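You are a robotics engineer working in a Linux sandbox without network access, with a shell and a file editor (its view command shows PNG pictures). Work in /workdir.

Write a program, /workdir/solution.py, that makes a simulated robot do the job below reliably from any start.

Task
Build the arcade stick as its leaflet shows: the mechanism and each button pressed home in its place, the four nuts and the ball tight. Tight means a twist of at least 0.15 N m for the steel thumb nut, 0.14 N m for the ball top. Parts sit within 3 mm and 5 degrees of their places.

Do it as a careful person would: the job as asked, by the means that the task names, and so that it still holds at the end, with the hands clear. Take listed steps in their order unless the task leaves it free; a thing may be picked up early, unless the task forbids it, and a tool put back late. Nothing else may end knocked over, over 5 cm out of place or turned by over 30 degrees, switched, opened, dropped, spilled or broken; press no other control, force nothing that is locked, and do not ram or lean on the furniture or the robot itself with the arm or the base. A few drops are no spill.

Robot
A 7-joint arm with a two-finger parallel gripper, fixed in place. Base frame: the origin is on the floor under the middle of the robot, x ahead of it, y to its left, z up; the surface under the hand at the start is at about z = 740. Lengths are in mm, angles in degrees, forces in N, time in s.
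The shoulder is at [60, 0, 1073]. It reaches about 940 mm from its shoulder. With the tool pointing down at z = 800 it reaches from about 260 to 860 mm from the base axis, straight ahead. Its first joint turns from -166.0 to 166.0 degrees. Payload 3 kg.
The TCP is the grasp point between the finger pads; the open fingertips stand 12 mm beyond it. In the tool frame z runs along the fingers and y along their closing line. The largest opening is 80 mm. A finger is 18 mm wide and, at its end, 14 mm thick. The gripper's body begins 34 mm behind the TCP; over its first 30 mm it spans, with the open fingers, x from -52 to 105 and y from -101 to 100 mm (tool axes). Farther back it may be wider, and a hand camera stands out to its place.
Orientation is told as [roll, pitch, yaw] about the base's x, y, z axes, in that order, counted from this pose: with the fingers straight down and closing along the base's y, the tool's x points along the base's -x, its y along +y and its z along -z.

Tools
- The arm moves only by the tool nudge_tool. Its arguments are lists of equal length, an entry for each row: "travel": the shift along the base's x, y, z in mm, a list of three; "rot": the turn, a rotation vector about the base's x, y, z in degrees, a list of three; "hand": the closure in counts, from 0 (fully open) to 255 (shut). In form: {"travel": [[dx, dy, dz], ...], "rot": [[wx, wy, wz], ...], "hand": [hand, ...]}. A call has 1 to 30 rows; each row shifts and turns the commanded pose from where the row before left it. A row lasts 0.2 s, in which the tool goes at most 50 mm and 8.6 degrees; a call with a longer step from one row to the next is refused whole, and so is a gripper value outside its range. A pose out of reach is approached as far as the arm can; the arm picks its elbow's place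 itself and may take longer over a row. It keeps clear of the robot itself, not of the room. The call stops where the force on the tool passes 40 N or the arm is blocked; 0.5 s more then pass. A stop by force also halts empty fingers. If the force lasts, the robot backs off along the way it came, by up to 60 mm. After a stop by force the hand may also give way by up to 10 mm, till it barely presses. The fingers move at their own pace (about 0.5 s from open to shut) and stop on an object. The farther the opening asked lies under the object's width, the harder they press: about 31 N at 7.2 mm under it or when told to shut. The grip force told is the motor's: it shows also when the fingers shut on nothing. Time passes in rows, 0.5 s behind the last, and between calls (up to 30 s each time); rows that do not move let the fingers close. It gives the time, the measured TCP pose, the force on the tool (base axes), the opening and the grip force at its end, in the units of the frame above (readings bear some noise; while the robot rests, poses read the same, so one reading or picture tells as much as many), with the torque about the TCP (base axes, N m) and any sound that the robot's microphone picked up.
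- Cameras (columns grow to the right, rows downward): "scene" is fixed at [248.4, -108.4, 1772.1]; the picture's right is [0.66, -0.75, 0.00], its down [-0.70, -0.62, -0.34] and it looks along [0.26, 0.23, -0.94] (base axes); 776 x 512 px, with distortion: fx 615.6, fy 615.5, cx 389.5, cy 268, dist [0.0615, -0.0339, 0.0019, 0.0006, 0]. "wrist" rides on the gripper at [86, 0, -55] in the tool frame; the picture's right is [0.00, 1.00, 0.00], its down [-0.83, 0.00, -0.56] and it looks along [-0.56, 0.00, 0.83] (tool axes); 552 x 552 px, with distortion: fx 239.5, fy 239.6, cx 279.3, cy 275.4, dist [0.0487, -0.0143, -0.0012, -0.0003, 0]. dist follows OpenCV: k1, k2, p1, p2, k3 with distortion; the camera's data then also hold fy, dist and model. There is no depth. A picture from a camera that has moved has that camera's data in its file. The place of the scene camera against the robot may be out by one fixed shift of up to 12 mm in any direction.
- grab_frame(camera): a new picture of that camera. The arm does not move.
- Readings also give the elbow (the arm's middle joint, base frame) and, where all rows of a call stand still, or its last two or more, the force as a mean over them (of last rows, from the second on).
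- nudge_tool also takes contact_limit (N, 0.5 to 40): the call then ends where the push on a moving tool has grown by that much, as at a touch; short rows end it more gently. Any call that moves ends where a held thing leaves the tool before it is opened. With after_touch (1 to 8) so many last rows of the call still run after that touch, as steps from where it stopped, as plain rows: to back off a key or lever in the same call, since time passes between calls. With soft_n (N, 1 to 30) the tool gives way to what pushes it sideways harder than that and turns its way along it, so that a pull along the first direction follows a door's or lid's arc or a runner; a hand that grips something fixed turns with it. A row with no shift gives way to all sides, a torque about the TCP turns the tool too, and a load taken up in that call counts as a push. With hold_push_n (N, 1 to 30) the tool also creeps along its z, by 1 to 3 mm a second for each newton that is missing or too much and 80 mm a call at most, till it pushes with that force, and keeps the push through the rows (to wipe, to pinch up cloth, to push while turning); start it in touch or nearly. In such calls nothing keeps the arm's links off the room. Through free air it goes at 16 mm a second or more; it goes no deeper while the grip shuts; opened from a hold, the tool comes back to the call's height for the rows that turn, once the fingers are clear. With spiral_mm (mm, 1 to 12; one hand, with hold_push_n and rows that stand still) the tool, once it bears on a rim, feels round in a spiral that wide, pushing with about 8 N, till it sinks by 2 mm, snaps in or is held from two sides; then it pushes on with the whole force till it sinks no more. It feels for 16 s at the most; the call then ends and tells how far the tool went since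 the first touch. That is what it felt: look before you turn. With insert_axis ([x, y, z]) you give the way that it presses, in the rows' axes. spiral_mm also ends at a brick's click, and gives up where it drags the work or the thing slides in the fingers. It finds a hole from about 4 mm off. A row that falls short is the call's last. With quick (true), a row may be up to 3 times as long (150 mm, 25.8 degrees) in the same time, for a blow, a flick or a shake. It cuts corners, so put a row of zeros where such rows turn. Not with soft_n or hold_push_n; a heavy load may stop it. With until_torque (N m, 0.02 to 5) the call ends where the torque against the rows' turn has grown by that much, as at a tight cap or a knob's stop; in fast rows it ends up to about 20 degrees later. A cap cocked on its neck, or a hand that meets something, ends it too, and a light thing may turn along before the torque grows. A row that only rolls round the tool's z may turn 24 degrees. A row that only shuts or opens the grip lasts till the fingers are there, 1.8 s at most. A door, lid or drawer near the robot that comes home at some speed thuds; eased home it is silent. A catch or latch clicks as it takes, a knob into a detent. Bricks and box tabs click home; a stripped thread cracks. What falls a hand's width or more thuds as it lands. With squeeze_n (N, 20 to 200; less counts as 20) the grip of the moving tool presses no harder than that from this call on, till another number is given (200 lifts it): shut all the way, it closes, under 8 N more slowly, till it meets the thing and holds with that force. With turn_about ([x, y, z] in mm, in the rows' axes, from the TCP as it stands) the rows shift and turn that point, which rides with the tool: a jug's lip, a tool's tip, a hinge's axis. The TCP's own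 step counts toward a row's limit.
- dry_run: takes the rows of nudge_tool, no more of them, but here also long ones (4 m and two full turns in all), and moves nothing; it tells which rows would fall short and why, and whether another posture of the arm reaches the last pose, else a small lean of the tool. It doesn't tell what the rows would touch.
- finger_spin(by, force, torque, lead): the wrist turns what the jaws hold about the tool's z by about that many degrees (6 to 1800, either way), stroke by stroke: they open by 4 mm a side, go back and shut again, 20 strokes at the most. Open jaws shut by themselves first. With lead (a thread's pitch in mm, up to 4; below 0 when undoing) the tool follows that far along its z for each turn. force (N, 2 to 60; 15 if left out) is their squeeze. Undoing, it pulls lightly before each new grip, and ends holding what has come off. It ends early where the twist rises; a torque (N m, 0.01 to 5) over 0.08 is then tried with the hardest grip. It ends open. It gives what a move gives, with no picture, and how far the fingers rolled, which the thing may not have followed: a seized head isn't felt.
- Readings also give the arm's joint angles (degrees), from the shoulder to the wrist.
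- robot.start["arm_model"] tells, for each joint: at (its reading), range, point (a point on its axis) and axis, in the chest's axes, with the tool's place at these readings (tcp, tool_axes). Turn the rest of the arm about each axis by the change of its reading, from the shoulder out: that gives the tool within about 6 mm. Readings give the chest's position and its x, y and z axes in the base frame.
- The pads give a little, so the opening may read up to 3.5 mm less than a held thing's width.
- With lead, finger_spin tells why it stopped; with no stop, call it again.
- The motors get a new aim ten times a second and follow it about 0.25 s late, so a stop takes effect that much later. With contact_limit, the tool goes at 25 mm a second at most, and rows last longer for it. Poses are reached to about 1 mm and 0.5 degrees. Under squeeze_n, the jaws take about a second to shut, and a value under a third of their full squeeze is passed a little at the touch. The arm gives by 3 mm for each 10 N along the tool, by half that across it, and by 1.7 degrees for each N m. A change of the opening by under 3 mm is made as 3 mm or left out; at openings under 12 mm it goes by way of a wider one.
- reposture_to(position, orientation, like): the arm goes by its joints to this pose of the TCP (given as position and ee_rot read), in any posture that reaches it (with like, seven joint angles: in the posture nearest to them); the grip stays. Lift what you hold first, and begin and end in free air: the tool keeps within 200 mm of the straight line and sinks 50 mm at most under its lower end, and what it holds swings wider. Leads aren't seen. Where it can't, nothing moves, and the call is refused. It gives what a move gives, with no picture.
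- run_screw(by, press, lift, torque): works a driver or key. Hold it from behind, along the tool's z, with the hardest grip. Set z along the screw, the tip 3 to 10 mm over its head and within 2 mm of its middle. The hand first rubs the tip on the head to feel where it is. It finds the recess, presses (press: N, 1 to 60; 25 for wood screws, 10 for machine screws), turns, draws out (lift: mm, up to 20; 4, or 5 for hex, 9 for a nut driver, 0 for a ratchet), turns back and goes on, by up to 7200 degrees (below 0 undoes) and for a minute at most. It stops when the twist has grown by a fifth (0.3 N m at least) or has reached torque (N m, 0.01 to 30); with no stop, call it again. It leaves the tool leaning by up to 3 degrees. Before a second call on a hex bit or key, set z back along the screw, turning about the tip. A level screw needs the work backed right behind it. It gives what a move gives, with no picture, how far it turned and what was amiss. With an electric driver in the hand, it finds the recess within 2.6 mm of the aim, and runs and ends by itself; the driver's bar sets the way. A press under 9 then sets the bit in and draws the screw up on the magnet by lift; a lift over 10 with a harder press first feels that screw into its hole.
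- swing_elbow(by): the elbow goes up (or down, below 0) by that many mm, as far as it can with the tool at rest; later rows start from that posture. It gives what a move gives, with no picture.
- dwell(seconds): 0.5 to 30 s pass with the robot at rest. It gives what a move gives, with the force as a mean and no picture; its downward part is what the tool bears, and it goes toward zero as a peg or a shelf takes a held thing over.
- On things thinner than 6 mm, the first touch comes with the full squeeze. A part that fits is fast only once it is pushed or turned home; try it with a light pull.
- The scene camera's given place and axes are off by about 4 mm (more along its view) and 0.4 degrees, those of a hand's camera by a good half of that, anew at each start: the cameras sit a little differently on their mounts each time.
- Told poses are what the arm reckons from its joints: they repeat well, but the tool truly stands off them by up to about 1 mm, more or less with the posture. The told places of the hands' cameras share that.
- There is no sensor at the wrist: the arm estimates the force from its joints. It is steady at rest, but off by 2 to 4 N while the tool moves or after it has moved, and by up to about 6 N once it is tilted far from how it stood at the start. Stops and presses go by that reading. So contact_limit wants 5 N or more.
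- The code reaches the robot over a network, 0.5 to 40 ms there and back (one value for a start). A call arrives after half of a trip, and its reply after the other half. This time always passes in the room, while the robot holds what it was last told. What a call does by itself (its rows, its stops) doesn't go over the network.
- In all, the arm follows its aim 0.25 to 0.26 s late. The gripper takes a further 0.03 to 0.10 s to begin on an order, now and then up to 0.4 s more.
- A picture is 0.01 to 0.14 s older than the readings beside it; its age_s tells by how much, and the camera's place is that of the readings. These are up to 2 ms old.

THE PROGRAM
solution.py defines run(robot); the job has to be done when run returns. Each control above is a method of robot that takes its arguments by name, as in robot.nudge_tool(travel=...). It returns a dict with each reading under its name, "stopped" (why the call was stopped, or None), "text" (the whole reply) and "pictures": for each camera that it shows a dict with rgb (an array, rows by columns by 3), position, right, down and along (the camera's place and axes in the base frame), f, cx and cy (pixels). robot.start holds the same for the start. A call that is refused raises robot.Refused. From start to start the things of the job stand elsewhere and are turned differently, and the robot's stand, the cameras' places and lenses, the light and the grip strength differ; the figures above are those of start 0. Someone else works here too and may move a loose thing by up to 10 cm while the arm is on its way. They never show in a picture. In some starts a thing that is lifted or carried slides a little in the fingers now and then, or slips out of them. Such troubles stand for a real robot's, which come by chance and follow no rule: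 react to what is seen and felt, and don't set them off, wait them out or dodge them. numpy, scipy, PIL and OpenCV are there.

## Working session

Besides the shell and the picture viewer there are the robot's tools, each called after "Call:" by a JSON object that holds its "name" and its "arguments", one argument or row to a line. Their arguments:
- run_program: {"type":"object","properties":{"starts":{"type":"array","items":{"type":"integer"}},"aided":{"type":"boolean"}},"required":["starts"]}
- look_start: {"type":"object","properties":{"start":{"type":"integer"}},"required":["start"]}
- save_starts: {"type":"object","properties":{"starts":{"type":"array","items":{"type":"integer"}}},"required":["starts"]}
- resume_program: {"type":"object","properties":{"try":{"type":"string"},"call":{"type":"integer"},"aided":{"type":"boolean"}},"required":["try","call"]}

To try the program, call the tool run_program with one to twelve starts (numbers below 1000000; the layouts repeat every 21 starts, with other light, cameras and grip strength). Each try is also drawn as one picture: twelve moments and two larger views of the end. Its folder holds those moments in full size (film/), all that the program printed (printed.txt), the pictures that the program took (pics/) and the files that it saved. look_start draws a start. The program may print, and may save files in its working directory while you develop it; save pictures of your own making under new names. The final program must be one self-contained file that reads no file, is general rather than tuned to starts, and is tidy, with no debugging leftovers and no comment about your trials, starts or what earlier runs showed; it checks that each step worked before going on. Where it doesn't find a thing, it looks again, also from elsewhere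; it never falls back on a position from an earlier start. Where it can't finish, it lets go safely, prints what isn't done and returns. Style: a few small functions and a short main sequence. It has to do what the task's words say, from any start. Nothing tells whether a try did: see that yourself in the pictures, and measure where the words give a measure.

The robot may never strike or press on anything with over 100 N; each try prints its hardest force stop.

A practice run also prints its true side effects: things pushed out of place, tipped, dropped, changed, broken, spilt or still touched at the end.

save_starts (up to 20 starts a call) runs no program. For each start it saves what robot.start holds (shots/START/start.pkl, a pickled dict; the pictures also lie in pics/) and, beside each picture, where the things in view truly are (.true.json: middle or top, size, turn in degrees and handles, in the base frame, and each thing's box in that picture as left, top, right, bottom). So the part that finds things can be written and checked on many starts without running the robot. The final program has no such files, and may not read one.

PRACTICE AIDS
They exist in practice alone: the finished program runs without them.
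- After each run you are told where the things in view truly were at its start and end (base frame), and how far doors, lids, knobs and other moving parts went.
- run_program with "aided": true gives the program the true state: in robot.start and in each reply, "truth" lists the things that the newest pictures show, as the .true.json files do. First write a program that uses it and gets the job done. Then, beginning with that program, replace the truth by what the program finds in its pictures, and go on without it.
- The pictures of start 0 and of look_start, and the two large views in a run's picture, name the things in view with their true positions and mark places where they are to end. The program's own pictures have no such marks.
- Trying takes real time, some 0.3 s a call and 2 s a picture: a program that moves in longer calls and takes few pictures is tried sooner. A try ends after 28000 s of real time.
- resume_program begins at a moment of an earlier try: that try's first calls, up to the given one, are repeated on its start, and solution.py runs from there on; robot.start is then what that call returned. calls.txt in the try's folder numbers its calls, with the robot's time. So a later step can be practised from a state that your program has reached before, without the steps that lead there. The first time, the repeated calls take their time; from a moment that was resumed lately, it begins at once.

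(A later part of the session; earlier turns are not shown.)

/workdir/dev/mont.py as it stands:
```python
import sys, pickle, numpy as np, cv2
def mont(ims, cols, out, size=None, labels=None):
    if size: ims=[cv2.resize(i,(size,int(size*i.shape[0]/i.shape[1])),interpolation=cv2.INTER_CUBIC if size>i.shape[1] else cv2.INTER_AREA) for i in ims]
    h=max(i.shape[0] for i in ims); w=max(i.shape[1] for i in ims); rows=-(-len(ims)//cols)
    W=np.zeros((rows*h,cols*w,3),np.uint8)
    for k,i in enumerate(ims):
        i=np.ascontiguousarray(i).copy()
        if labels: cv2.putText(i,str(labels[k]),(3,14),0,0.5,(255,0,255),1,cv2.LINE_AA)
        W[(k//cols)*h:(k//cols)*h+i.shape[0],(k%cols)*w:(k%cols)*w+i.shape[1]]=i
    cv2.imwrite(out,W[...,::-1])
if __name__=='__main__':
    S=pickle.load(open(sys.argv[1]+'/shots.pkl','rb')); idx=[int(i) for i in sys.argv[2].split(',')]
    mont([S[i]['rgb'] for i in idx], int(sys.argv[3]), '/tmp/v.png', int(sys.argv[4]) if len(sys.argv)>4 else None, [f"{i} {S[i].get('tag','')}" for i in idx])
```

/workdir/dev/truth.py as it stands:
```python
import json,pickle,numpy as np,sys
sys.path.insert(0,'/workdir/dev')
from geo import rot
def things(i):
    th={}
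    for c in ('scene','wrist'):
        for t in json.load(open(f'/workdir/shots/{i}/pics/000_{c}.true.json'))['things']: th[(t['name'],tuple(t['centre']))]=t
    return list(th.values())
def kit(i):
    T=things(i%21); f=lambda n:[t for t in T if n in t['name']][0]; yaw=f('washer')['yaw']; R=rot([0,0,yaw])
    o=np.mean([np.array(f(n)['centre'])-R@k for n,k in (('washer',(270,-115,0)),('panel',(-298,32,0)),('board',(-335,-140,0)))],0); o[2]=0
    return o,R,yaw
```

```bash
cd /workdir; cat dev/src/70_handling.py dev/src/80_job.py dev/src/99_dev.py; cat dev/see.py
```

```text
def grips(bench, thing):
    """The poses at which the fingers can take a thing, each with the room that it leaves them and the hand."""
    part, place = thing
    standing, axis = place.tilt < 25, place.axes[:, 2]
    point, others = grip_point(thing), bench.obstacles(thing)
    if 25 <= place.tilt <= 155:
        stance, yaws = Place(point), bearing(axis) + np.array([0, 180])
    else:
        stance = Place(point, turn(np.degrees(np.cross(UP, axis)) * np.sign(axis[2])))
        yaws = place.yaw + np.array(part.yaws) if part.yaws else range(0, 360, 15)
    pitches = (0,) if part.waist is None else (0, 12, -12, 24, -24, -32) if standing else range(-32, 61, 4)
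    fingers, floors, own = finger_points(part.width + part.spare), bench.floors(), part.blocks(place)
    for yaw in yaws:
        for pitch in pitches:
            pose = tool_pose(stance @ tool_place(pose_at([0, 0, 0], yaw, pitch)))
            rise = max(0.0, 2.0 - gaps(tool_place(pose).at(fingers), floors).min())
            tool = tool_place(raised(pose, rise))
            room = min(gaps(tool.at(fingers), others).min(), gaps(tool.at(HAND), floors + others + own).min() - 3)
            if room > 1.5 and rise < 12:
                yield raised(pose, rise), room, standing and not pitch


def landings(held):
    """The ways to set the held part down on level ground at the origin: cost, tool pose and the part's place.
    Upright is best; an upturned part gets there by way of its side."""
    part, place = held
    lean = np.degrees(np.arctan2(-place.axes[0, 2], -place.axes[2, 2]))
    options, fingers = [], finger_points(part.width + 8)
    for tilt, cost in ((0, 0), (part.lying, 60), (part.lying + 12, 70), (part.lying + 24, 80), (180, 130)):
        for pitch in {wrap(tilt - lean), wrap(-tilt - lean)}:
            tool = tool_place(pose_at([0, 0, 0], 0, pitch))
            height = -(tool @ place).at(part.body)[:, 2].min()
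            hand = min(tool.at(fingers)[:, 2].min() - 1, tool.at(HAND)[:, 2].min() - 5) + height
            if -45 < pitch < 88 and hand > -12:
                options.append((cost + 5 * max(0, -hand) - 0.3 * min(hand, 10), tilt, pitch, height + max(0, -hand)))
    return sorted(options)


def choose_grip(bench, thing):
    """The best pose for taking the thing, and whether it can go straight to its seat from there."""
    options = []
    for pose, room, straight in grips(bench, thing):
        held = Thing(thing.part, tool_place(pose).inverse() @ thing.place)
        cost = -100 if straight else min([option[0] for option in landings(held)] + [np.inf]) + 0.03 * abs(pose[4])
        twist = abs(wrap(pose[5] - bench.arm.easy_yaw(pose)))
        options.append((cost - 0.5 * min(room, 12) + 0.01 * twist, pose, straight))
    for cost, pose, straight in sorted(options, key=lambda option: option[0]):
        if cost < np.inf and bench.reaches(pose) and bench.reaches(raised(pose, 70)):
            return pose, straight
    raise Failed(f"there is no way to take the {thing.part.name}")


def grip_point(thing):
    return thing.place.at(thing.part.grip if thing.place.tilt < 25 else [0, 0, thing.part.waist or 0])


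def take(bench, thing, pose):
    """Grips the thing and lifts it a little."""
    arm, part, pose = bench.arm, thing.part, bench.arm.unwound(pose)
    arm.open(part.width + part.spare)
    above = bench.free_above(pose, 10)
    bench.travel(above)
    arm.settle(above, 0.6)
    if not arm.move(pose, step=3.5, contact_limit=8):
        raise Failed(f"the fingers met something on their way to the {part.name}")
    arm.settle(pose)
    to_tool = tool_place(arm.pose).inverse()
    if not -5 < arm.shut(part.squeeze) - part.width < 2:
        raise Failed(f"the fingers missed the {part.name}")
    bench.held = Thing(part, Place([0, -to_tool.at(grip_point(thing))[1], 0]) @ to_tool @ thing.place)
    bench.loose = [other for other in bench.loose if other is not thing]
    bench.as_seen, match = see_held(bench, bench.held.place)
    note_held(bench, 'taken', match, bench.held.place, bench.as_seen)
    if not arm.shift(16 * UP, step=4.0, contact_limit=20):
        raise Failed(f"the {part.name} did not come up")


def see_held(bench, place):
    views = [bench.look(tool_place(bench.arm.pose))]
    return fit(bench.held.part.shape, views, place, (2, 0.5, 1, 0.7, 2.5, 2))[:2]


def check_held(bench):
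    if bench.arm.width < bench.held.part.width - 5:
        raise Failed(f"the {bench.held.part.name} has slipped out")


def measure_held(bench):
    """Looks whether the part has slid in the fingers."""
    check_held(bench)
    part, place = bench.held
    seen, match = see_held(bench, bench.as_seen)
    note_held(bench, 'held', match, bench.as_seen, seen)
    if np.linalg.norm(seen.at(part.body) - bench.as_seen.at(part.body), axis=1).mean() > 1.2:
        log('   SLID')
        bench.held, bench.as_seen = Thing(part, seen @ bench.as_seen.inverse() @ place), seen


def pose_for(held, seat, near):
    """The tool's pose, next to the one given, that has the held part at the seat."""
    if not held.part.yaws:
        axes = tool_axes(near) @ held.place.axes
        seat = Place(seat.point, Rotation.align_vectors(seat.axes[:, 2], axes[:, 2])[0].as_matrix() @ axes)
    pose = tool_pose(seat @ held.place.inverse())
    return np.r_[pose[:5], near[5] + wrap(pose[5] - near[5])]


def hover(bench, seat, near, lead):
    """Brings the held part over the seat, true to how it sits in the fingers; gives the tool's pose at the seat."""
    bench.travel(raised(pose_for(bench.held, seat, near), lead))
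    measure_held(bench)
    pose = pose_for(bench.held, seat, bench.arm.pose)
    bench.go(raised(pose, lead))
    bench.arm.settle(raised(pose, lead), 0.2)
    return pose


def lower(bench, pose, beyond=3.0):
    """Goes down till the load touches; gives how far above the pose that is."""
    arm = bench.arm
    arm.shift((pose[2] - beyond - arm.pose[2]) * UP, step=1.5, contact_limit=6)
    check_held(bench)
    return arm.pose[2] - pose[2]


def release(bench):
    """Opens the fingers and lifts them off; gives the thing as it was left."""
    arm, (part, place) = bench.arm, bench.held
    thing, bench.held = Thing(part, tool_place(arm.pose) @ place), None
    arm.open(part.width + 9, squeeze_n=200)
    arm.shift(24 * UP, step=6.0)
    return thing


def next_grip(part, place):
    """The grip for which a part that is set down must leave room."""
    if 25 <= place.tilt <= 155:
        return pose_at(place.at([0, 0, part.waist]), bearing(place.axes[:, 2]) + 180, -24)
    return pose_at(place.at(part.grip if place.tilt < 25 else [0, 0, part.waist]), place.yaw if part.yaws else 90)


def free_spot(bench, pitch, height):
    """A tool pose of this pitch and height over the mat, where there is room to set the held part down."""
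    part, blocks = bench.held.part, bench.obstacles()
    spots = np.array([(x, y, MAT) for x in range(-380, 400, 20) for y in range(-170, -110, 10)], float)
    spare = np.minimum(beside(spots, blocks).min(0) - part.radius, -beside(spots, GROUND[1:2])[0] - 0.6 * part.radius + 12)
    cost = 0.02 * np.linalg.norm(spots - bench.arm.pose[:3], axis=1) - np.minimum(spare, 35)
    for spot in spots[np.argsort(cost)][np.sort(cost) < 0][:60]:
        options = []
        for yaw in range(0, 360, 15):
            pose = pose_at(spot + height * UP, yaw, pitch)
            pose[:2] += spot[:2] - (tool_place(pose) @ bench.held.place).at(part.middle)[:2]
            poses = [pose, next_grip(part, tool_place(pose) @ bench.held.place)]
            room = min(bench.clearance(p, part.width + part.spare, blocks, load) for p, load in zip(poses, (bench.held, None)))
            if room > 10 and all(bench.reaches(p) for p in (*poses, raised(pose, 80))):
                options.append((min(room, 25) + min(bench.arm.reach(bench.arm.unwound(pose))[0], 25), pose))
        if options:
            return max(options, key=lambda option: option[0])[1]
    return None


def set_down(bench):
    """Sets the held part down on the mat, as nearly upright as the grip allows."""
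    for _, tilt, pitch, height in landings(bench.held):
        pose = free_spot(bench, pitch, height)
        if pose is not None:
            break
    else:
        raise Failed(f"there is no room for the {bench.held.part.name}")
    seat = tool_place(pose) @ bench.held.place
    log('   set down', tilt, pose)
    pose = hover(bench, seat.tilted_to(tilt, seat.point), pose, 14)
    log('   touch', round(lower(bench, pose, 1.5), 1))
    bench.loose.append(release(bench))


def fetch(bench, part):
    """Ends with the part in the hand, upright and taken straight from above."""
    for _ in range(6):
        thing = examine(bench, part)
        pose, straight = choose_grip(bench, thing)
        log('  take', part.name, show(thing.place), pose)
        take(bench, thing, pose)
        if straight:
            return
        set_down(bench)
    raise Failed(f"the {part.name} would not stand up")


def over_seat(bench, step):
    """Brings the held part over its seat; gives the tool's pose at the seat."""
    held, arm, blocks, options = bench.held, bench.arm, bench.obstacles(), []
    for angle in range(0, 360, 180 if held.part.yaws else 15) if held.part is not PANEL else [0]:
        seat = step.seat @ Place([0, 0, 0], turn(angle * UP))
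        pose = arm.unwound(tool_pose(seat @ held.place.inverse()))
        room = gaps(tool_place(pose).at(HAND), blocks).min()
        if bench.reaches(pose):
            options.append((0.05 * abs(pose[5] - arm.easy_yaw(pose)) - min(room, 15), seat, pose))
    if not options:
        raise Failed(f"the seat of the {held.part.name} is out of reach")
    _, seat, pose = min(options, key=lambda option: option[0])
    return hover(bench, seat, pose, step.lead)


def push(arm, force, rows=8, **options):
    arm.rows(np.zeros((rows, 3)), np.zeros((rows, 3)), hold_push_n=force, **options)
    log('   push', arm.pose[:3], arm.reply['contact_force'], extra(arm))


def put_in(bench, step):
    """Lowers the held part into its seat, feeling round for the way in if it lands on something, and lets go."""
    arm, pose = bench.arm, over_seat(bench, step)
    for spiral in (2, 4, None):
        height = lower(bench, raised(pose, step.short))
        log('   lowered', round(height + step.short, 1), arm.pose[:2] - pose[:2], arm.reply['contact_force'], arm.reply['stopped'] is not None)
        if height < 2.5:
            return release(bench)
        if spiral:
            push(arm, 9, spiral_mm=spiral)
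    raise Failed(f"the {step.part.name} did not go into its seat")


def press_home(bench, step):
    """Presses on the part's top with the shut fingers; True if it is felt to be home."""
    arm, home = bench.arm, step.seat.at([0, 0, step.part.height + 12])
    arm.shut()
    yaw = arm.pose[5] if np.linalg.norm((arm.pose[:3] - home)[:2]) < 10 else arm.easy_yaw(home)
    bench.travel(pose_at(home + 16 * UP, yaw))
    arm.shift(-19 * UP, step=2.0, contact_limit=6)
    sounds = len(arm.heard)
    for force in (22, 30):
        if "snap" not in arm.heard[sounds:]:
            push(arm, force)
    height = arm.pose[2] - home[2]
    arm.shift(24 * UP, step=6.0)
    return abs(height) < (2.5 if "snap" in arm.heard[sounds:] else 0.9)


def screw_tight(bench, step):
    """Runs the part down its thread and tightens it with the hardest grip; True if the twist was felt to rise."""
    arm, part, tight = bench.arm, step.part, False
    arm.open(part.width + 8)
    pose = pose_at(step.seat.at(part.grip) + 3 * UP, arm.pose[5])
    bench.travel(pose)
    arm.settle(pose)
    for _ in range(4):
        arm.note(bench.robot.finger_spin(by=1800, force=15, torque=0.2, lead=1.0))
        log('   spin', arm.pose[:3], extra(arm))
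        if arm.reply["stopped"]:
            tight = True
            break
    pose = pose_at(step.seat.at(part.grip), arm.pose[5])
    arm.settle(pose)
    arm.note(bench.robot.finger_spin(by=120, force=60, torque=0.3))
    log('   last', arm.pose[:3], extra(arm))
    arm.open(part.width + part.spare, squeeze_n=200)
    arm.shift(24 * UP, step=6.0)
    return True


# lead: the height over its seat from which a part is lowered; short: how far over it the fingers may let go.
Step = namedtuple("Step", "part seat lead short fasten")
STEPS = [Step(MECHANISM, Place([*STICK, FLOOR - 0.8], turn(90 * UP)), 20, 1, press_home),
         Step(BOARD, Place([48, 0, 24.5]), 16, 0, None),
         Step(PANEL, Place([0, 0, RIM]), 48, 0, None),
         *[Step(NUT, Place([x, y, TOP]), 15, 5, screw_tight) for x, y in STUDS],
         *[Step(BUTTONS[colour], Place([x, y, TOP - 25]), 33, 15, press_home) for colour, x, y in BUTTON_HOLES],
         Step(SLEEVE, Place([*STICK, 55]), 55, 0, None),
         Step(WASHER, Place([*STICK, TOP]), 44, 7, None),
         Step(BALL, Place([*STICK, 96.5]), 14, 3.5, screw_tight)]


def at_seat(bench, step):
    """The part as it shows at its seat, or None."""
    part, seat = step.part, step.seat
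    views = bench.look_round(seat.at(part.middle), 70 + part.radius / 2 + part.height / 2)
    fits = [fit(part.shape, views, Place(rise * UP) @ seat, (2, 2, 3, 3, 3, 3)) for rise in (0, 4, 8)]
    place, match, _ = max(fits, key=lambda result: result[1])
    log('  at seat', round(match, 2), place.point - seat.point, round(place.tilt, 1), round(wrap(place.yaw - seat.yaw), 1))
    return Thing(part, place) if match > 0.55 else None


def recover(bench):
    """After a mishap: backs off, and frees the hand."""
    arm = bench.arm
    if bench.held and arm.width > bench.held.part.width - 5:
        bench.go(bench.free_above(raised(arm.pose, 20), 10))
        set_down(bench)
    else:
        bench.held = None
        arm.shift(30 * UP, step=6.0)
        arm.open(80)


def build_in(bench, step):
    placed = False
    for _ in range(5):
        try:
            if not placed:
                fetch(bench, step.part)
                put_in(bench, step)
            fast = step.fasten(bench, step) if step.fasten else True
        except Failed as trouble:
            log('  TROUBLE', trouble, bench.arm.pose, extra(bench.arm), bench.arm.width)
            recover(bench)
            take_stock(bench)
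            placed = False
            continue
        thing = at_seat(bench, step)
        if thing and fast and np.linalg.norm(thing.place.point - step.seat.point) < 2.5:
            bench.built.append(Thing(step.part, step.seat))
            return bench.wanted.remove(step.part)
        log('  NOT HOME', fast)
        placed = bool(thing and step.fasten)
        if not placed:
            take_stock(bench)
    raise Failed(f"the {step.part.name} could not be built in")


def run(robot):
    bench = Bench(robot)
    glimpse_kit(bench)
    measure_kit(bench)
    take_stock(bench)
    for step in STEPS:
        build_in(bench, step)


FOUND = []
np.set_printoptions(precision=1, suppress=True, linewidth=170)
def show(p): return f'{p.point} T{p.tilt:.1f} az{bearing(p.axes[:,2]):.0f} yaw{p.yaw:.1f}'
def extra(a):
    return ' | '.join(l[:70] for l in a.reply['text'].split('\n') if l.split(':')[0] not in ('t','position','ee_rot','contact_force','moment','width','finger_force','joint angles','elbow','chest position','chest axes','stops so far') and not l.startswith('joints allow') and 'mean' not in l)
def log(*a):
    with open('log.txt', 'a') as f: print(*a, file=f)
def note_held(bench, what, match, old, new):
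    part, truth = bench.held.part, ''
    if getattr(bench.robot, 'truth', None):
        want = (bench.arm.table @ tool_place(bench.arm.pose) @ bench.held.place).at([0, 0, part.height / 2])
        t = min(bench.robot.truth, key=lambda t: np.linalg.norm(t['centre'] - want))
        if np.linalg.norm(t['centre'] - want) < 25:
            truth = f"true {(t['centre'] - want) @ bench.arm.frame @ tool_axes(bench.arm.pose)} T{t['tilt']}/{(tool_place(bench.arm.pose) @ bench.held.place).tilt:.0f}"
    log('   ' + what, round(match, 2), new.at(part.middle) - old.at(part.middle), np.degrees(Rotation.from_matrix(new.axes @ old.axes.T).as_rotvec()), 'w', bench.arm.width, truth)
"""offline helpers on top of the built sources"""
import glob,pickle,sys,time
sys.path.insert(0,'/workdir/dev')
for _f in sorted(glob.glob('/workdir/dev/src/*.py')): exec(compile(open(_f).read(),_f,'exec'))
from mont import mont
import truth as TR
np.set_printoptions(precision=2,suppress=True,linewidth=170)
def load(run): return pickle.load(open(glob.glob(f'/workdir/runs/{run}*/shots.pkl')[0],'rb'))
KIT0=Place([585,170,740],turn([0,0,-90]))
def kitframe(i):
    o,R,yaw=TR.kit(i); return Place([o[0],o[1],740],R)
NOM=Place([86,0,-55],np.array([[0,1,0],[-.8266,0,-.5628],[-.5628,0,.8266]]).T)
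def view(pic,frame=KIT0,mount=np.zeros(6)):
    if 'pose' in pic:
        tool=frame.inverse()@Place(pic['origin'],turn(pic['angle']*UP))@tool_place(pic['pose'])
    else:
        tool=View(pic,frame).camera@NOM.inverse()
    v=View(pic,frame,mount,(tool,pic.get('width',80))); v.tool=tool; v.rgb=pic['rgb']; return v
def draw(shape,v,place,z=4,pad=12,size=None,faces=False):
    e=shape.edges_from(v.eye(place),400); uv=v.project(place.at(e[:,:3])); ok=v.free[v.cells(uv)]>0
    g=uv[(uv>0).all(1)&(uv<v.size).all(1)]
    if not len(g): return v.rgb[::2,::2].copy()
    c=(g.min(0)+g.max(0))/2; h=(g.max(0)-g.min(0)).max()/2+pad
    if size: z=size/(2*h)
    M=np.array([[z,0,z*(h-c[0])],[0,z,z*(h-c[1])]]); im=cv2.warpAffine(v.rgb,M,(int(2*h*z+.5),)*2,flags=cv2.INTER_CUBIC)
    for p,o in zip(uv,ok): cv2.circle(im,tuple(np.round(((p-c+h)*z)*16).astype(int)),16,(255,0,255) if o else (0,255,255),-1,cv2.LINE_AA,4)
    return im
def show(p): return f'{p.point} tilt {p.tilt:.1f} az {bearing(p.axes[:,2]):.0f} yaw {p.yaw:.2f}'
def shots(run):
    out=[]
    with open(glob.glob(f'/workdir/runs/{run}*/shots.pkl')[0],'rb') as f:
        while f.peek():
            s=pickle.load(f); s['rgb']=cv2.imdecode(s['rgb'],1); out.append(s)
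    return out
def frame_of(s): return Place(s['origin'],turn(s['angle']*UP))
def vw(s,frame=None,mount=None): return view(s,frame or frame_of(s),s['mount'] if mount is None else mount)
class Fake:
    def __init__(s,i): s.start=pickle.load(open(f'/workdir/shots/{i}/start.pkl','rb'))
def bench_at(i):
    b=Bench(Fake(i)); k=kitframe(i); b.arm.origin,b.arm.angle=k.point,k.yaw; return b
```

Call:
{"name": "run_program", "arguments": {
  "starts": [16,3,20,6],
  "aided": true
}}

```text
start 16: the program ran to its end; ended at 208 s after 125 calls; force stops 0; side effects: as panel is still touched; picture: runs/022_start16/film.png
truly, at the start (base frame, mm): encoder board middle [28.0, 601.0, 769.0], turned -45.0 degrees; control panel middle [176.0, 696.0, 777.0], turned -45.0 degrees; shaft sleeve middle [754.0, 201.0, 746.0], turned 45.0 degrees; dust washer middle [474.0, 191.0, 764.0], turned -45.0 degrees; joystick mechanism middle [121.0, 434.0, 764.0], turned 34.0 degrees; ball top middle [413.0, 269.0, 767.0], turned -72.0 degrees; steel thumb nut middle [203.0, 433.0, 756.0], turned 95.0 degrees; steel thumb nut middle [242.0, 380.0, 756.0], turned -45.0 degrees; steel thumb nut middle [281.0, 341.0, 756.0], turned -45.0 degrees; steel thumb nut middle [321.0, 301.0, 756.0], turned -45.0 degrees; arcade button middle [588.0, 228.0, 770.0], turned -45.0 degrees; arcade button middle [633.0, 378.0, 768.0], turned -100.0 degrees; arcade button middle [680.0, 230.0, 770.0], turned -45.0 degrees; arcade button middle [542.0, 274.0, 770.0], turned -45.0 degrees; arcade button middle [589.0, 320.0, 770.0], turned -45.0 degrees; arcade button middle [460.0, 103.0, 768.0], turned -168.0 degrees
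truly, at the end (base frame, mm): encoder board middle [28.0, 601.0, 769.0], turned -45.0 degrees; control panel middle [260.0, 609.0, 887.0], turned 129.0 degrees; shaft sleeve middle [754.0, 201.0, 746.0], turned 45.0 degrees; dust washer middle [474.0, 191.0, 764.0], turned -45.0 degrees; joystick mechanism middle [286.0, 539.0, 801.0], turned 133.0 degrees; ball top middle [413.0, 269.0, 767.0], turned -72.0 degrees; steel thumb nut middle [203.0, 434.0, 756.0], turned 95.0 degrees; steel thumb nut middle [242.0, 380.0, 756.0], turned -45.0 degrees; steel thumb nut middle [281.0, 341.0, 756.0], turned -45.0 degrees; steel thumb nut middle [321.0, 301.0, 756.0], turned -45.0 degrees; arcade button middle [588.0, 228.0, 770.0], turned -45.0 degrees; arcade button middle [633.0, 378.0, 768.0], turned -100.0 degrees; arcade button middle [680.0, 230.0, 770.0], turned -45.0 degrees; arcade button middle [542.0, 274.0, 770.0], turned -45.0 degrees; arcade button middle [589.0, 320.0, 770.0], turned -45.0 degrees; arcade button middle [460.0, 103.0, 768.0], turned -168.0 degrees
FAILED 0 a move was stopped: stopped in row 3: the held thing left the tool; the commanded pose is now the measured one

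start 3: the program ran to its end; ended at 1245 s after 404 calls; force stops 2, the hardest at 46 N; side effects: none; picture: runs/022_start3/film.png
truly, at the start (base frame, mm): encoder board middle [28.0, 742.0, 769.0], turned -45.0 degrees; control panel middle [176.0, 838.0, 777.0], turned -45.0 degrees; shaft sleeve middle [371.0, 361.0, 771.0], turned 111.0 degrees; dust washer middle [474.0, 332.0, 764.0], turned -45.0 degrees; joystick mechanism middle [129.0, 663.0, 775.0], turned 109.0 degrees; ball top middle [801.0, 339.0, 756.0], turned 0.0 degrees; steel thumb nut middle [209.0, 582.0, 756.0], turned -70.0 degrees; steel thumb nut middle [257.0, 540.0, 756.0], turned -99.0 degrees; steel thumb nut middle [345.0, 468.0, 756.0], turned 24.0 degrees; steel thumb nut middle [321.0, 443.0, 756.0], turned -45.0 degrees; arcade button middle [588.0, 370.0, 770.0], turned -45.0 degrees; arcade button middle [549.0, 552.0, 768.0], turned 111.0 degrees; arcade button middle [571.0, 303.0, 768.0], turned -142.0 degrees; arcade button middle [542.0, 415.0, 770.0], turned -45.0 degrees; arcade button middle [589.0, 462.0, 770.0], turned -45.0 degrees; arcade button middle [430.0, 280.0, 768.0], turned -120.0 degrees
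truly, at the end (base frame, mm): encoder board middle [59.0, 781.0, 764.0], turned 31.0 degrees; control panel middle [176.0, 838.0, 777.0], turned -45.0 degrees; shaft sleeve middle [370.0, 361.0, 771.0], turned 111.0 degrees; dust washer middle [474.0, 332.0, 764.0], turned -45.0 degrees; joystick mechanism middle [540.0, 634.0, 806.0], turned 109.0 degrees; ball top middle [801.0, 339.0, 756.0], turned 0.0 degrees; steel thumb nut middle [209.0, 582.0, 756.0], turned -70.0 degrees; steel thumb nut middle [257.0, 540.0, 756.0], turned -100.0 degrees; steel thumb nut middle [345.0, 468.0, 756.0], turned 24.0 degrees; steel thumb nut middle [321.0, 443.0, 756.0], turned -45.0 degrees; arcade button middle [588.0, 370.0, 770.0], turned -45.0 degrees; arcade button middle [549.0, 552.0, 768.0], turned 110.0 degrees; arcade button middle [571.0, 303.0, 768.0], turned -142.0 degrees; arcade button middle [542.0, 415.0, 770.0], turned -45.0 degrees; arcade button middle [589.0, 462.0, 770.0], turned -45.0 degrees; arcade button middle [430.0, 280.0, 768.0], turned -120.0 degrees
FAILED 0 the joystick mechanism could not be built in

start 20: the program ran to its end; ended at 1342 s after 475 calls; force stops 0; side effects: none; picture: runs/022_start20/film.png
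truly, at the start (base frame, mm): encoder board middle [28.0, 742.0, 769.0], turned -45.0 degrees; control panel middle [176.0, 838.0, 777.0], turned -45.0 degrees; shaft sleeve middle [735.0, 408.0, 771.0], turned 65.0 degrees; dust washer middle [474.0, 332.0, 764.0], turned -45.0 degrees; joystick mechanism middle [220.0, 472.0, 764.0], turned 49.0 degrees; ball top middle [404.0, 344.0, 767.0], turned 23.0 degrees; steel thumb nut middle [202.0, 561.0, 756.0], turned -45.0 degrees; steel thumb nut middle [242.0, 522.0, 756.0], turned -45.0 degrees; steel thumb nut middle [216.0, 598.0, 756.0], turned 124.0 degrees; steel thumb nut middle [321.0, 443.0, 756.0], turned -45.0 degrees; arcade button middle [602.0, 286.0, 768.0], turned 122.0 degrees; arcade button middle [678.0, 450.0, 768.0], turned 177.0 degrees; arcade button middle [680.0, 371.0, 770.0], turned -45.0 degrees; arcade button middle [502.0, 384.0, 766.0], turned -55.0 degrees; arcade button middle [589.0, 462.0, 770.0], turned -45.0 degrees; arcade button middle [547.0, 243.0, 768.0], turned 87.0 degrees
truly, at the end (base frame, mm): encoder board middle [28.0, 742.0, 769.0], turned -45.0 degrees; control panel middle [163.0, 852.0, 777.0], turned -46.0 degrees; shaft sleeve middle [735.0, 408.0, 771.0], turned 65.0 degrees; dust washer middle [474.0, 332.0, 764.0], turned -45.0 degrees; joystick mechanism middle [278.0, 681.0, 801.0], turned 133.0 degrees; ball top middle [404.0, 344.0, 767.0], turned 23.0 degrees; steel thumb nut middle [202.0, 561.0, 756.0], turned -45.0 degrees; steel thumb nut middle [242.0, 522.0, 756.0], turned -45.0 degrees; steel thumb nut middle [216.0, 598.0, 756.0], turned 124.0 degrees; steel thumb nut middle [321.0, 443.0, 756.0], turned -45.0 degrees; arcade button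 middle [602.0, 286.0, 768.0], turned 122.0 degrees; arcade button middle [678.0, 450.0, 768.0], turned 177.0 degrees; arcade button middle [680.0, 371.0, 770.0], turned -45.0 degrees; arcade button middle [502.0, 384.0, 766.0], turned -55.0 degrees; arcade button middle [589.0, 462.0, 770.0], turned -45.0 degrees; arcade button middle [547.0, 243.0, 768.0], turned 87.0 degrees
FAILED 0 the joystick mechanism could not be built in

start 6: the program ran to its end; ended at 367 s after 137 calls; force stops 0; side effects: none; picture: runs/022_start6/film.png
truly, at the start (base frame, mm): encoder board middle [99.0, 672.0, 769.0], turned -45.0 degrees; control panel middle [247.0, 767.0, 777.0], turned -45.0 degrees; shaft sleeve middle [485.0, 226.0, 771.0], turned 158.0 degrees; dust washer middle [544.0, 262.0, 764.0], turned -45.0 degrees; joystick mechanism middle [222.0, 537.0, 775.0], turned -49.0 degrees; ball top middle [799.0, 391.0, 757.0], turned -12.0 degrees; steel thumb nut middle [273.0, 491.0, 756.0], turned -45.0 degrees; steel thumb nut middle [313.0, 451.0, 756.0], turned -45.0 degrees; steel thumb nut middle [352.0, 412.0, 756.0], turned -45.0 degrees; steel thumb nut middle [392.0, 372.0, 756.0], turned -45.0 degrees; arcade button middle [658.0, 299.0, 770.0], turned -45.0 degrees; arcade button middle [489.0, 646.0, 768.0], turned -38.0 degrees; arcade button middle [750.0, 301.0, 770.0], turned -45.0 degrees; arcade button middle [613.0, 344.0, 770.0], turned -45.0 degrees; arcade button middle [660.0, 391.0, 770.0], turned -45.0 degrees; arcade button middle [555.0, 169.0, 768.0], turned 116.0 degrees
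truly, at the end (base frame, mm): encoder board middle [99.0, 672.0, 769.0], turned -45.0 degrees; control panel middle [247.0, 767.0, 777.0], turned -45.0 degrees; shaft sleeve middle [485.0, 226.0, 771.0], turned 158.0 degrees; dust washer middle [544.0, 262.0, 764.0], turned -45.0 degrees; joystick mechanism middle [222.0, 537.0, 775.0], turned -49.0 degrees; ball top middle [799.0, 391.0, 757.0], turned -12.0 degrees; steel thumb nut middle [273.0, 491.0, 756.0], turned -45.0 degrees; steel thumb nut middle [313.0, 451.0, 756.0], turned -45.0 degrees; steel thumb nut middle [352.0, 412.0, 756.0], turned -45.0 degrees; steel thumb nut middle [392.0, 372.0, 756.0], turned -45.0 degrees; arcade button middle [658.0, 299.0, 770.0], turned -45.0 degrees; arcade button middle [489.0, 646.0, 768.0], turned -38.0 degrees; arcade button middle [750.0, 301.0, 770.0], turned -45.0 degrees; arcade button middle [613.0, 344.0, 770.0], turned -45.0 degrees; arcade button middle [660.0, 391.0, 770.0], turned -45.0 degrees; arcade button middle [555.0, 169.0, 768.0], turned 116.0 degrees
FAILED 0 the joystick mechanism could not be built in
```

```bash
cd /workdir; for s in 16 3 20 6; do echo == $s; cut -c1-220 runs/022_start$s/log.txt | head -70; done
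```

```text
== 16
kit [364.7 462.8 740. ] -44.77 [-3.33, 0.33, 2.14, 0.06, -0.02, -0.01]
stock 18 missing []
step 0 joystick mechanism call 34 t 50.9 wall 19:17:01 cpu 31
  examine joystick mechanism 0.82 2 [-160.2 -233.3   27.1] T94.1 az80 yaw169.6 [-0.9 -0.4  0.1]
  take joystick mechanism [-160.2 -233.5   26.8] T95.0 az80 yaw169.8 [-150.2 -177.6   27.5    0.    28.    79.9]
   taken 0.72 [ 2.  -0.4 -2.2] [-0.3  0.1 -0.2] w 8.4 true [ 1.4  0.2 -1.4] T95/95
   set down 95 [-210.5 -189.5   38.7    0.    28.2  255. ]
   held 0.8 [-0.3 -0.1  0.3] [ 0.2 -0.1  0.1] w 8.4 true [ 0.2 -0.9 -1.6] T94/95
   touch -0.5
  examine joystick mechanism 0.76 2 [-196.2 -134.8   37.6] T94.8 az-104 yaw-14.0 [0.1 0.1 0.5]
  take joystick mechanism [-196.3 -134.8   37.5] T95.0 az-104 yaw-14.2 [-210.2 -189.9   32.5    0.   -24.    75.8]
   taken 0.64 [-0.6  0.2 -2.3] [-0.4 -2.2  0.3] w 8.4 true [-0.3  0.9 -1.3] T94/95
   set down 0 [-199.8 -149.7   67.8    0.    71.   225. ]
   held 0.73 [ 1.4 -0.8  0.5] [-0.2  1.5  0.8] w 8.4 true [-1.5  0.1 -1.3] T1/0
   SLID
   touch 2.1
  examine joystick mechanism 0.93 2 [-201.1 -152.2   11.1] T0.7 az-139 yaw135.7 [-1.  -1.9 -1.8]
  take joystick mechanism [-201.1 -152.3   10.7] T0.0 az-139 yaw135.7 [-201.1 -152.3   72.7   -0.     0.   135.7]
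   taken 0.77 [ 0.2 -0.  -1. ] [-0.1  0.9 -0. ] w 8.7 true [ 0.2  0.4 -0.4] T0/0
   held 0.73 [-0.1  0.   0.5] [-0.5  1.6  0.1] w 8.7 true [ 0.2  0.5 -0.3] T1/0
   SLID
   lowered 1.2 [-0.1  0.7] [1.2, 0.9, 2.0] False
   push [-70.7  -2.3 103.7] [-3.2, -7.4, 19.5] 
   ~ nudge_tool ['heard: snap']
   push [-70.   -3.3 101.4] [-5.9, -13.0, 28.9] heard: snap
FAILED Traceback (most recent call last):
  File "solution.py", line 1341, in run
    build_in(bench, step)
    ~~~~~~~~^^^^^^^^^^^^^
  File "solution.py", line 1276, in build_in
    thing = at_seat(bench, step)
  File "solution.py", line 1243, in at_seat
    views = bench.look_round(seat.at(part.middle), 70 + part.radius / 2 + part.height / 2)
  File "solution.py", line 773, in look_round
    return self.look_from(poses)
           ~~~~~~~~~~~~~~^^^^^^^
  File "solution.py", line 757, in look_from
    self.travel(pose)
    ~~~~~~~~~~~^^^^^^
  File "solution.py", line 725, in travel
    self.go(above_start, across)
    ~~~~~~~^^^^^^^^^^^^^^^^^^^^^
  File "solution.py", line 739, in go
    raise Failed(f"a move was stopped: {self.arm.reply['stopped']}")
<run_path>.Failed: a move was stopped: stopped in row 3: the held thing left the tool; the commanded pose is now the measured one
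 [-71.3  -2.6 179.3   0.1  -0.5  90. ] stopped in row 3: the held thing left the tool; the commanded pose is 
== 3
kit [363.8 605.1 740. ] -44.94 [1.51, -0.44, 2.39, -0.02, -0.07, -0.14]
stock 18 missing []
step 0 joystick mechanism call 32 t 50.2 wall 19:16:59 cpu 32
  examine joystick mechanism 0.77 2 [-169.6 -142.6   38.4] T94.8 az154 yaw-115.8 [-0.5  0.4  0.6]
  take joystick mechanism [-169.4 -142.7   37.6] T95.0 az154 yaw-115.7 [-220.5 -118.    32.6    0.   -16.   -25.8]
   taken 0.58 [-1.5 -0.4 -0.7] [-0.5 -0.2  0.4] w 8.1 true [ 0.4  0.  -1.3] T94/95
   set down 0 [-199.9 -149.9   68.1    0.    79.1  240. ]
   held 0.79 [-0.4  0.5  2.2] [ 0.6  0.8 -1.2] w 8.1 true [-0.6  0.9 -1.4] T1/0
   SLID
   touch -0.1
  examine joystick mechanism 0.94 2 [-201.4 -152.6   11. ] T0.8 az39 yaw148.8 [-1.6 -2.7  0.3]
  take joystick mechanism [-201.4 -152.5   10.7] T0.0 az40 yaw149.0 [-201.4 -152.5   72.7    0.    -0.   149. ]
   taken 0.76 [ 0.   0.3 -0.9] [ 0.  -1.7 -0.4] w 8.7 true [ 0.5 -0.1 -0.3] T0/0
   held 0.73 [-0.7 -0.8  0.3] [0.1 2.4 0.4] w 8.7 true [ 0.  -0.6 -0.1] T1/0
   SLID
   lowered 1.5 [ 0.7 -0.1] [0.6, -1.0, 4.7] False
   push [-70.   -3.6 103.8] [-5.0, -6.1, 19.7] 
   push [-70.2  -3.5 103.7] [-6.7, -10.5, 28.5] 
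  at seat 0.38 [-1.7 -0.6  8.6] 1.7 2.1
  NOT HOME False
stock 15 missing ['green button', 'red button']
  examine joystick mechanism 0.43 2 [-416.5  -91.1   37.6] T94.7 az-1 yaw88.6 [11.5 -3.6 10.8]
stock 13 missing ['joystick mechanism', 'encoder board', 'green button', 'red button']
stock 13 missing ['joystick mechanism', 'encoder board', 'green button', 'red button']
stock 14 missing ['encoder board', 'green button', 'red button']
  TROUBLE a pose was out of reach [113.7 135.7 127.2   0.3  -0.8  64.2]  8.4
stock 17 missing ['joystick mechanism']
stock 17 missing ['joystick mechanism']
stock 17 missing ['joystick mechanism']
stock 17 missing ['joystick mechanism']
stock 17 missing ['joystick mechanism']
  TROUBLE no joystick mechanism was found [330.2   0.3 229.8   0.1   0.  166.7]  80.0
stock 17 missing ['joystick mechanism']
stock 17 missing ['joystick mechanism']
stock 17 missing ['joystick mechanism']
stock 17 missing ['joystick mechanism']
stock 17 missing ['joystick mechanism']
  TROUBLE no joystick mechanism was found [329.3   0.4 229.9  -0.2  -0.1 -13.3]  80.0
stock 17 missing ['joystick mechanism']
stock 17 missing ['joystick mechanism']
stock 17 missing ['joystick mechanism']
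stock 17 missing ['joystick mechanism']
stock 17 missing ['joystick mechanism']
  TROUBLE no joystick mechanism was found [329.8  -0.4 230.   -0.2  -0.1 166.9]  80.0
stock 17 missing ['joystick mechanism']
FAILED Traceback (most recent call last):
  File "solution.py", line 1341, in run
    build_in(bench, step)
    ~~~~~~~~^^^^^^^^^^^^^
  File "solution.py", line 1284, in build_in
    raise Failed(f"the {step.part.name} could not be built in")
<run_path>.Failed: the joystick mechanism could not be built in
 [330.1  -0.3 230.7  -0.1  -0.2 -13.2] 
== 20
kit [364.5 603.6 740. ] -45.11 [-0.38, 2.69, -4.12, 0.27, 0.06, 0.06]
stock 18 missing []
step 0 joystick mechanism call 35 t 55.0 wall 19:17:06 cpu 35
  examine joystick mechanism 0.72 2 [  -6.6 -237.3   27.1] T94.4 az92 yaw-177.5 [-1.3 -0.5 -0.7]
  take joystick mechanism [  -6.2 -237.3   26.9] T95.0 az93 yaw-177.2 [  -8.9 -180.6   27.5    0.    28.    92.7]
   taken 0.72 [-0.5 -0.  -0.4] [-0.1 -0.3 -0.1] w 8.4 true [ 0.1  0.6 -0.7] T94/95
   set down 95 [-210.6 -189.6   38.5    0.    27.9  255. ]
   held 0.76 [-0.4  0.4 -0.2] [-0.1  0.1  0. ] w 8.4 true [-0.8 -0.4 -1.2] T94/95
   touch 0.3
  examine joystick mechanism 0.72 2 [-197.  -134.4   39.2] T95.7 az-103 yaw-13.2 [0.1 0.1 0.9]
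  take joystick mechanism [-197.  -134.6   37.5] T95.0 az-103 yaw-13.3 [-210.1 -189.9   32.5    0.   -32.    76.7]
   taken 0.55 [-1.  -0.2  0.2] [0.1 1.7 0.8] w 8.6 true [ 0.   0.4 -1.7] T94/95
   set down 0 [-200.1 -150.2   67.7    0.    63.1  240. ]
   held 0.78 [-0.1  0.9 -2. ] [ 0.2 -2.3 -1.2] w 8.4 true [-2.2 -0.6 -2.2] T1/0
   SLID
   touch 4.3
  examine joystick mechanism 0.9 2 [-200.5 -149.7   12.3] T0.2 az-178 yaw148.5 [-0.1  0.5 -2.7]
  take joystick mechanism [-200.6 -149.6   10.7] T0.0 az-179 yaw148.5 [-200.6 -149.6   72.7   -0.     0.   148.5]
   taken 0.77 [-1.1  0.3 -0.4] [ 0.2 -0.9 -0.4] w 8.6 true [-0.3  0.8 -0.5] T0/0
   held 0.71 [-1.1 -0.3  0.1] [-0.2  0.4  0. ] w 8.6 true [-0.5  1.3 -0.9] T0/0
   SLID
   lowered 10.0 [-0.1  0. ] [1.4, 0.8, 1.0] True
   push [-70.5  -2.8  81.6] [1.5, 0.3, 2.7] the tool went since the first touch: [1.0, 1.1, -8.6] | stopped in row 8: it sank and bears again, or is held from two sides; 
   lowered 1.0 [-0.1  2. ] [1.1, -0.3, 6.3] False
   ~ nudge_tool ['heard: snap']
   push [-69.9  -3.  101.1] [-0.6, -8.8, 18.4] heard: snap
  at seat 0.37 [ 1.7 -1.4 -2.4] 1.5 0.6
  NOT HOME False
stock 17 missing ['joystick mechanism']
stock 18 missing []
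  examine joystick mechanism 0.61 2 [111.6 185.4  27.2] T94.6 az130 yaw-140.2 [-5.1  1.4 -8.5]
stock 18 missing []
  examine joystick mechanism 0.6 2 [110.5 182.6  28.6] T97.1 az120 yaw-149.8 [-9.9  2.9 -1.4]
stock 17 missing ['joystick mechanism']
stock 17 missing ['joystick mechanism']
  TROUBLE no joystick mechanism was found [329.6   0.2 230.7   0.   -0.2 -13.1]  0.0
stock 17 missing ['joystick mechanism']
stock 17 missing ['joystick mechanism']
stock 17 missing ['joystick mechanism']
stock 17 missing ['joystick mechanism']
stock 17 missing ['joystick mechanism']
  TROUBLE no joystick mechanism was found [329.8  -0.4 230.5   0.    0.2 166.8]  79.8
stock 18 missing []
  examine joystick mechanism 0.6 2 [110.5 182.7  29. ] T97.1 az120 yaw-150.2 [-9.2  2.8  1.1]
stock 17 missing ['joystick mechanism']
stock 17 missing ['joystick mechanism']
stock 18 missing []
  examine joystick mechanism 0.6 2 [110.8 185.9  27.6] T95.1 az112 yaw-158.4 [-6.3  6.5  1.1]
stock 17 missing ['joystick mechanism']
  TROUBLE no joystick mechanism was found [330.    0.1 230.2   0.2  -0.2 -13.1]  79.8
stock 17 missing ['joystick mechanism']
stock 17 missing ['joystick mechanism']
stock 17 missing ['joystick mechanism']
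stock 17 missing ['joystick mechanism']
stock 17 missing ['joystick mechanism']
  TROUBLE no joystick mechanism was found [330.1  -0.  230.2   0.1   0.  166.9]  79.8
stock 17 missing ['joystick mechanism']
FAILED Traceback (most recent call last):
  File "solution.py", line 1341, in run
    build_in(bench, step)
    ~~~~~~~~^^^^^^^^^^^^^
  File "solution.py", line 1284, in build_in
    raise Failed(f"the {step.part.name} could not be built in")
<run_path>.Failed: the joystick mechanism could not be built in
 [330.3  -0.4 230.8  -0.1  -0.2 -12.9] 
== 6
kit [434.3 534.2 740. ] -44.82 [0.41, 0.42, 2.7, -0.17, 0.06, 0.07]
stock 18 missing []
step 0 joystick mechanism call 33 t 51.3 wall 19:16:59 cpu 30
  examine joystick mechanism 0.78 2 [-195.1 -145.8   37.5] T95.5 az-4 yaw86.1 [ 0.2  0.2 -0.8]
  TROUBLE there is no way to take the joystick mechanism [-178.9 -147.   123.3    0.1    0.2  204.5]  80.0
stock 18 missing []
  examine joystick mechanism 0.79 2 [-195.1 -145.5   37.8] T96.6 az-4 yaw85.5 [ 0.   0.4 -1. ]
  TROUBLE there is no way to take the joystick mechanism [-179.6 -147.   124.1    0.1   -0.2  204.8]  80.0
stock 18 missing []
  examine joystick mechanism 0.78 2 [-194.9 -145.7   37.9] T95.3 az-4 yaw86.4 [ 0.1  0.2 -0.1]
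  TROUBLE there is no way to take the joystick mechanism [-179.  -146.8  122.7    0.1    0.1  204.5]  80.0
stock 18 missing []
  examine joystick mechanism 0.78 2 [-194.6 -145.4   37.5] T95.5 az-4 yaw86.1 [ 1.2  0.4 -1.1]
  TROUBLE there is no way to take the joystick mechanism [-179.3 -147.   123.1    0.3    0.   204.6]  80.0
stock 18 missing []
  examine joystick mechanism 0.78 2 [-194.6 -145.3   37.8] T95.6 az-4 yaw86.1 [ 0.6  0.7 -0.3]
  TROUBLE there is no way to take the joystick mechanism [-179.4 -146.9  122.8    0.     0.   204.9]  80.0
stock 18 missing []
FAILED Traceback (most recent call last):
  File "solution.py", line 1341, in run
    build_in(bench, step)
    ~~~~~~~~^^^^^^^^^^^^^
  File "solution.py", line 1284, in build_in
    raise Failed(f"the {step.part.name} could not be built in")
<run_path>.Failed: the joystick mechanism could not be built in
 [330.1  -0.2 229.5  -0.2   0.1 -20.8] 
```

View /workdir/runs/022_start16/film.png

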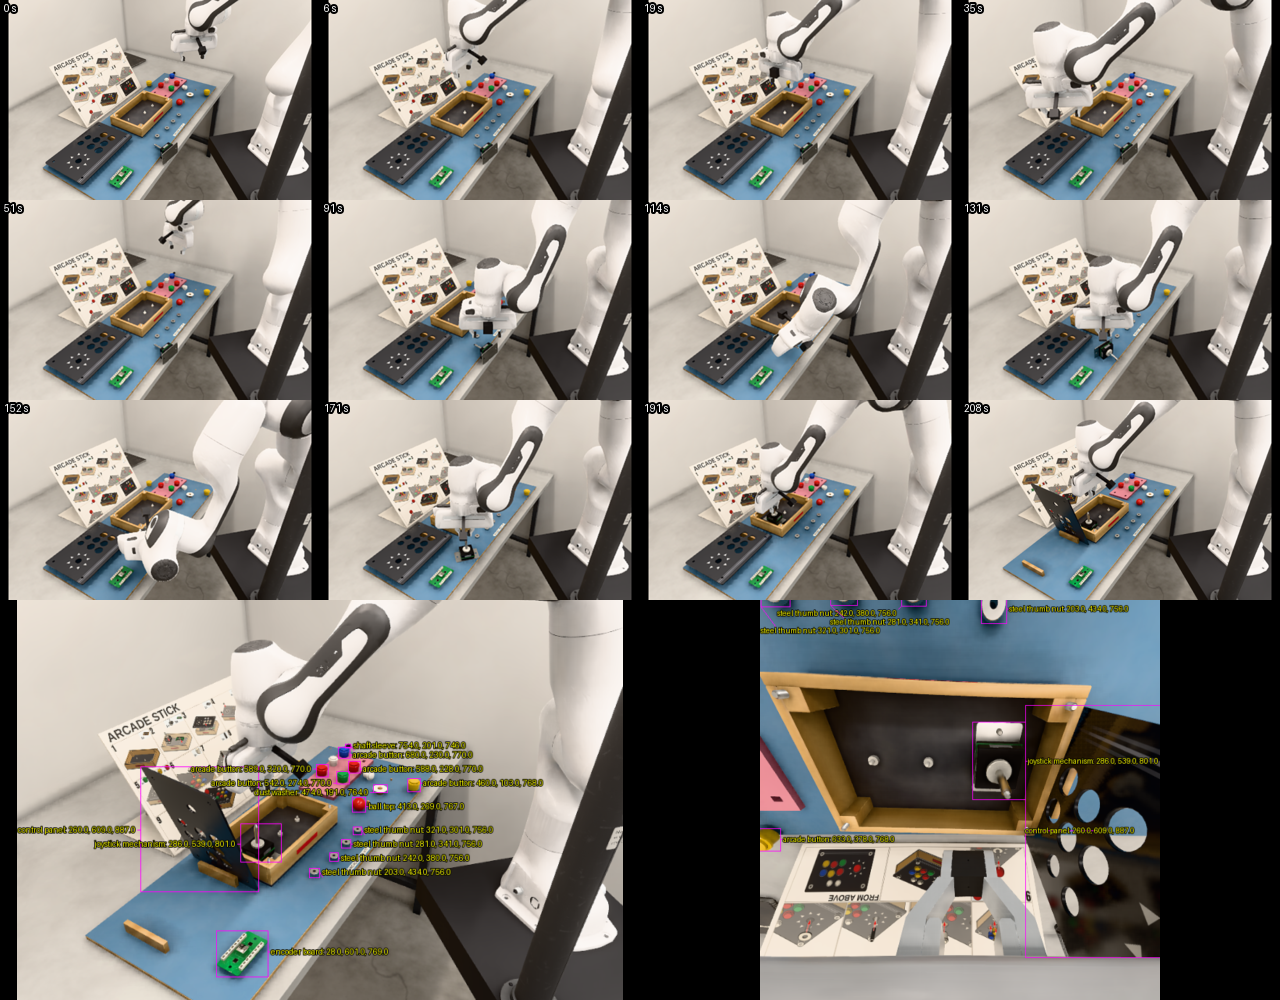

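```bash
cd /workdir; ls runs/022_start16 runs/022_start16/film; tail -32 runs/022_start16/calls.txt | cut -c1-260
```

```text
runs/022_start16:
calls.txt
film
film.png
log.txt
pics
printed.txt
shots.pkl
solution.py

runs/022_start16/film:
00_0s.png
01_6s.png
02_19s.png
03_35s.png
04_51s.png
05_91s.png
06_114s.png
07_131s.png
08_152s.png
09_171s.png
10_191s.png
11_208s.png
94 165.4 s grab_frame
95 166.4 s nudge_tool
96 171.3 s reposture_to
97 172.0 s nudge_tool
98 172.0 s grab_frame
99 173.7 s nudge_tool
100 174.4 s nudge_tool
101 177.5 s reposture_to
102 178.2 s nudge_tool
103 181.2 s nudge_tool
104 182.1 s nudge_tool
105 182.1 s grab_frame
106 183.5 s nudge_tool
107 186.0 s nudge_tool
108 187.0 s nudge_tool
109 187.0 s grab_frame
110 187.8 s nudge_tool
111 188.5 s nudge_tool
112 189.2 s nudge_tool
113 189.9 s nudge_tool
114 190.6 s nudge_tool
115 191.3 s nudge_tool
116 194.8 s nudge_tool
117 196.2 s nudge_tool
118 197.5 s nudge_tool
119 198.4 s nudge_tool
120 199.3 s nudge_tool
121 201.8 s nudge_tool
122 203.9 s nudge_tool
123 206.0 s nudge_tool
124 207.3 s nudge_tool
125 208.4 s nudge_tool
```

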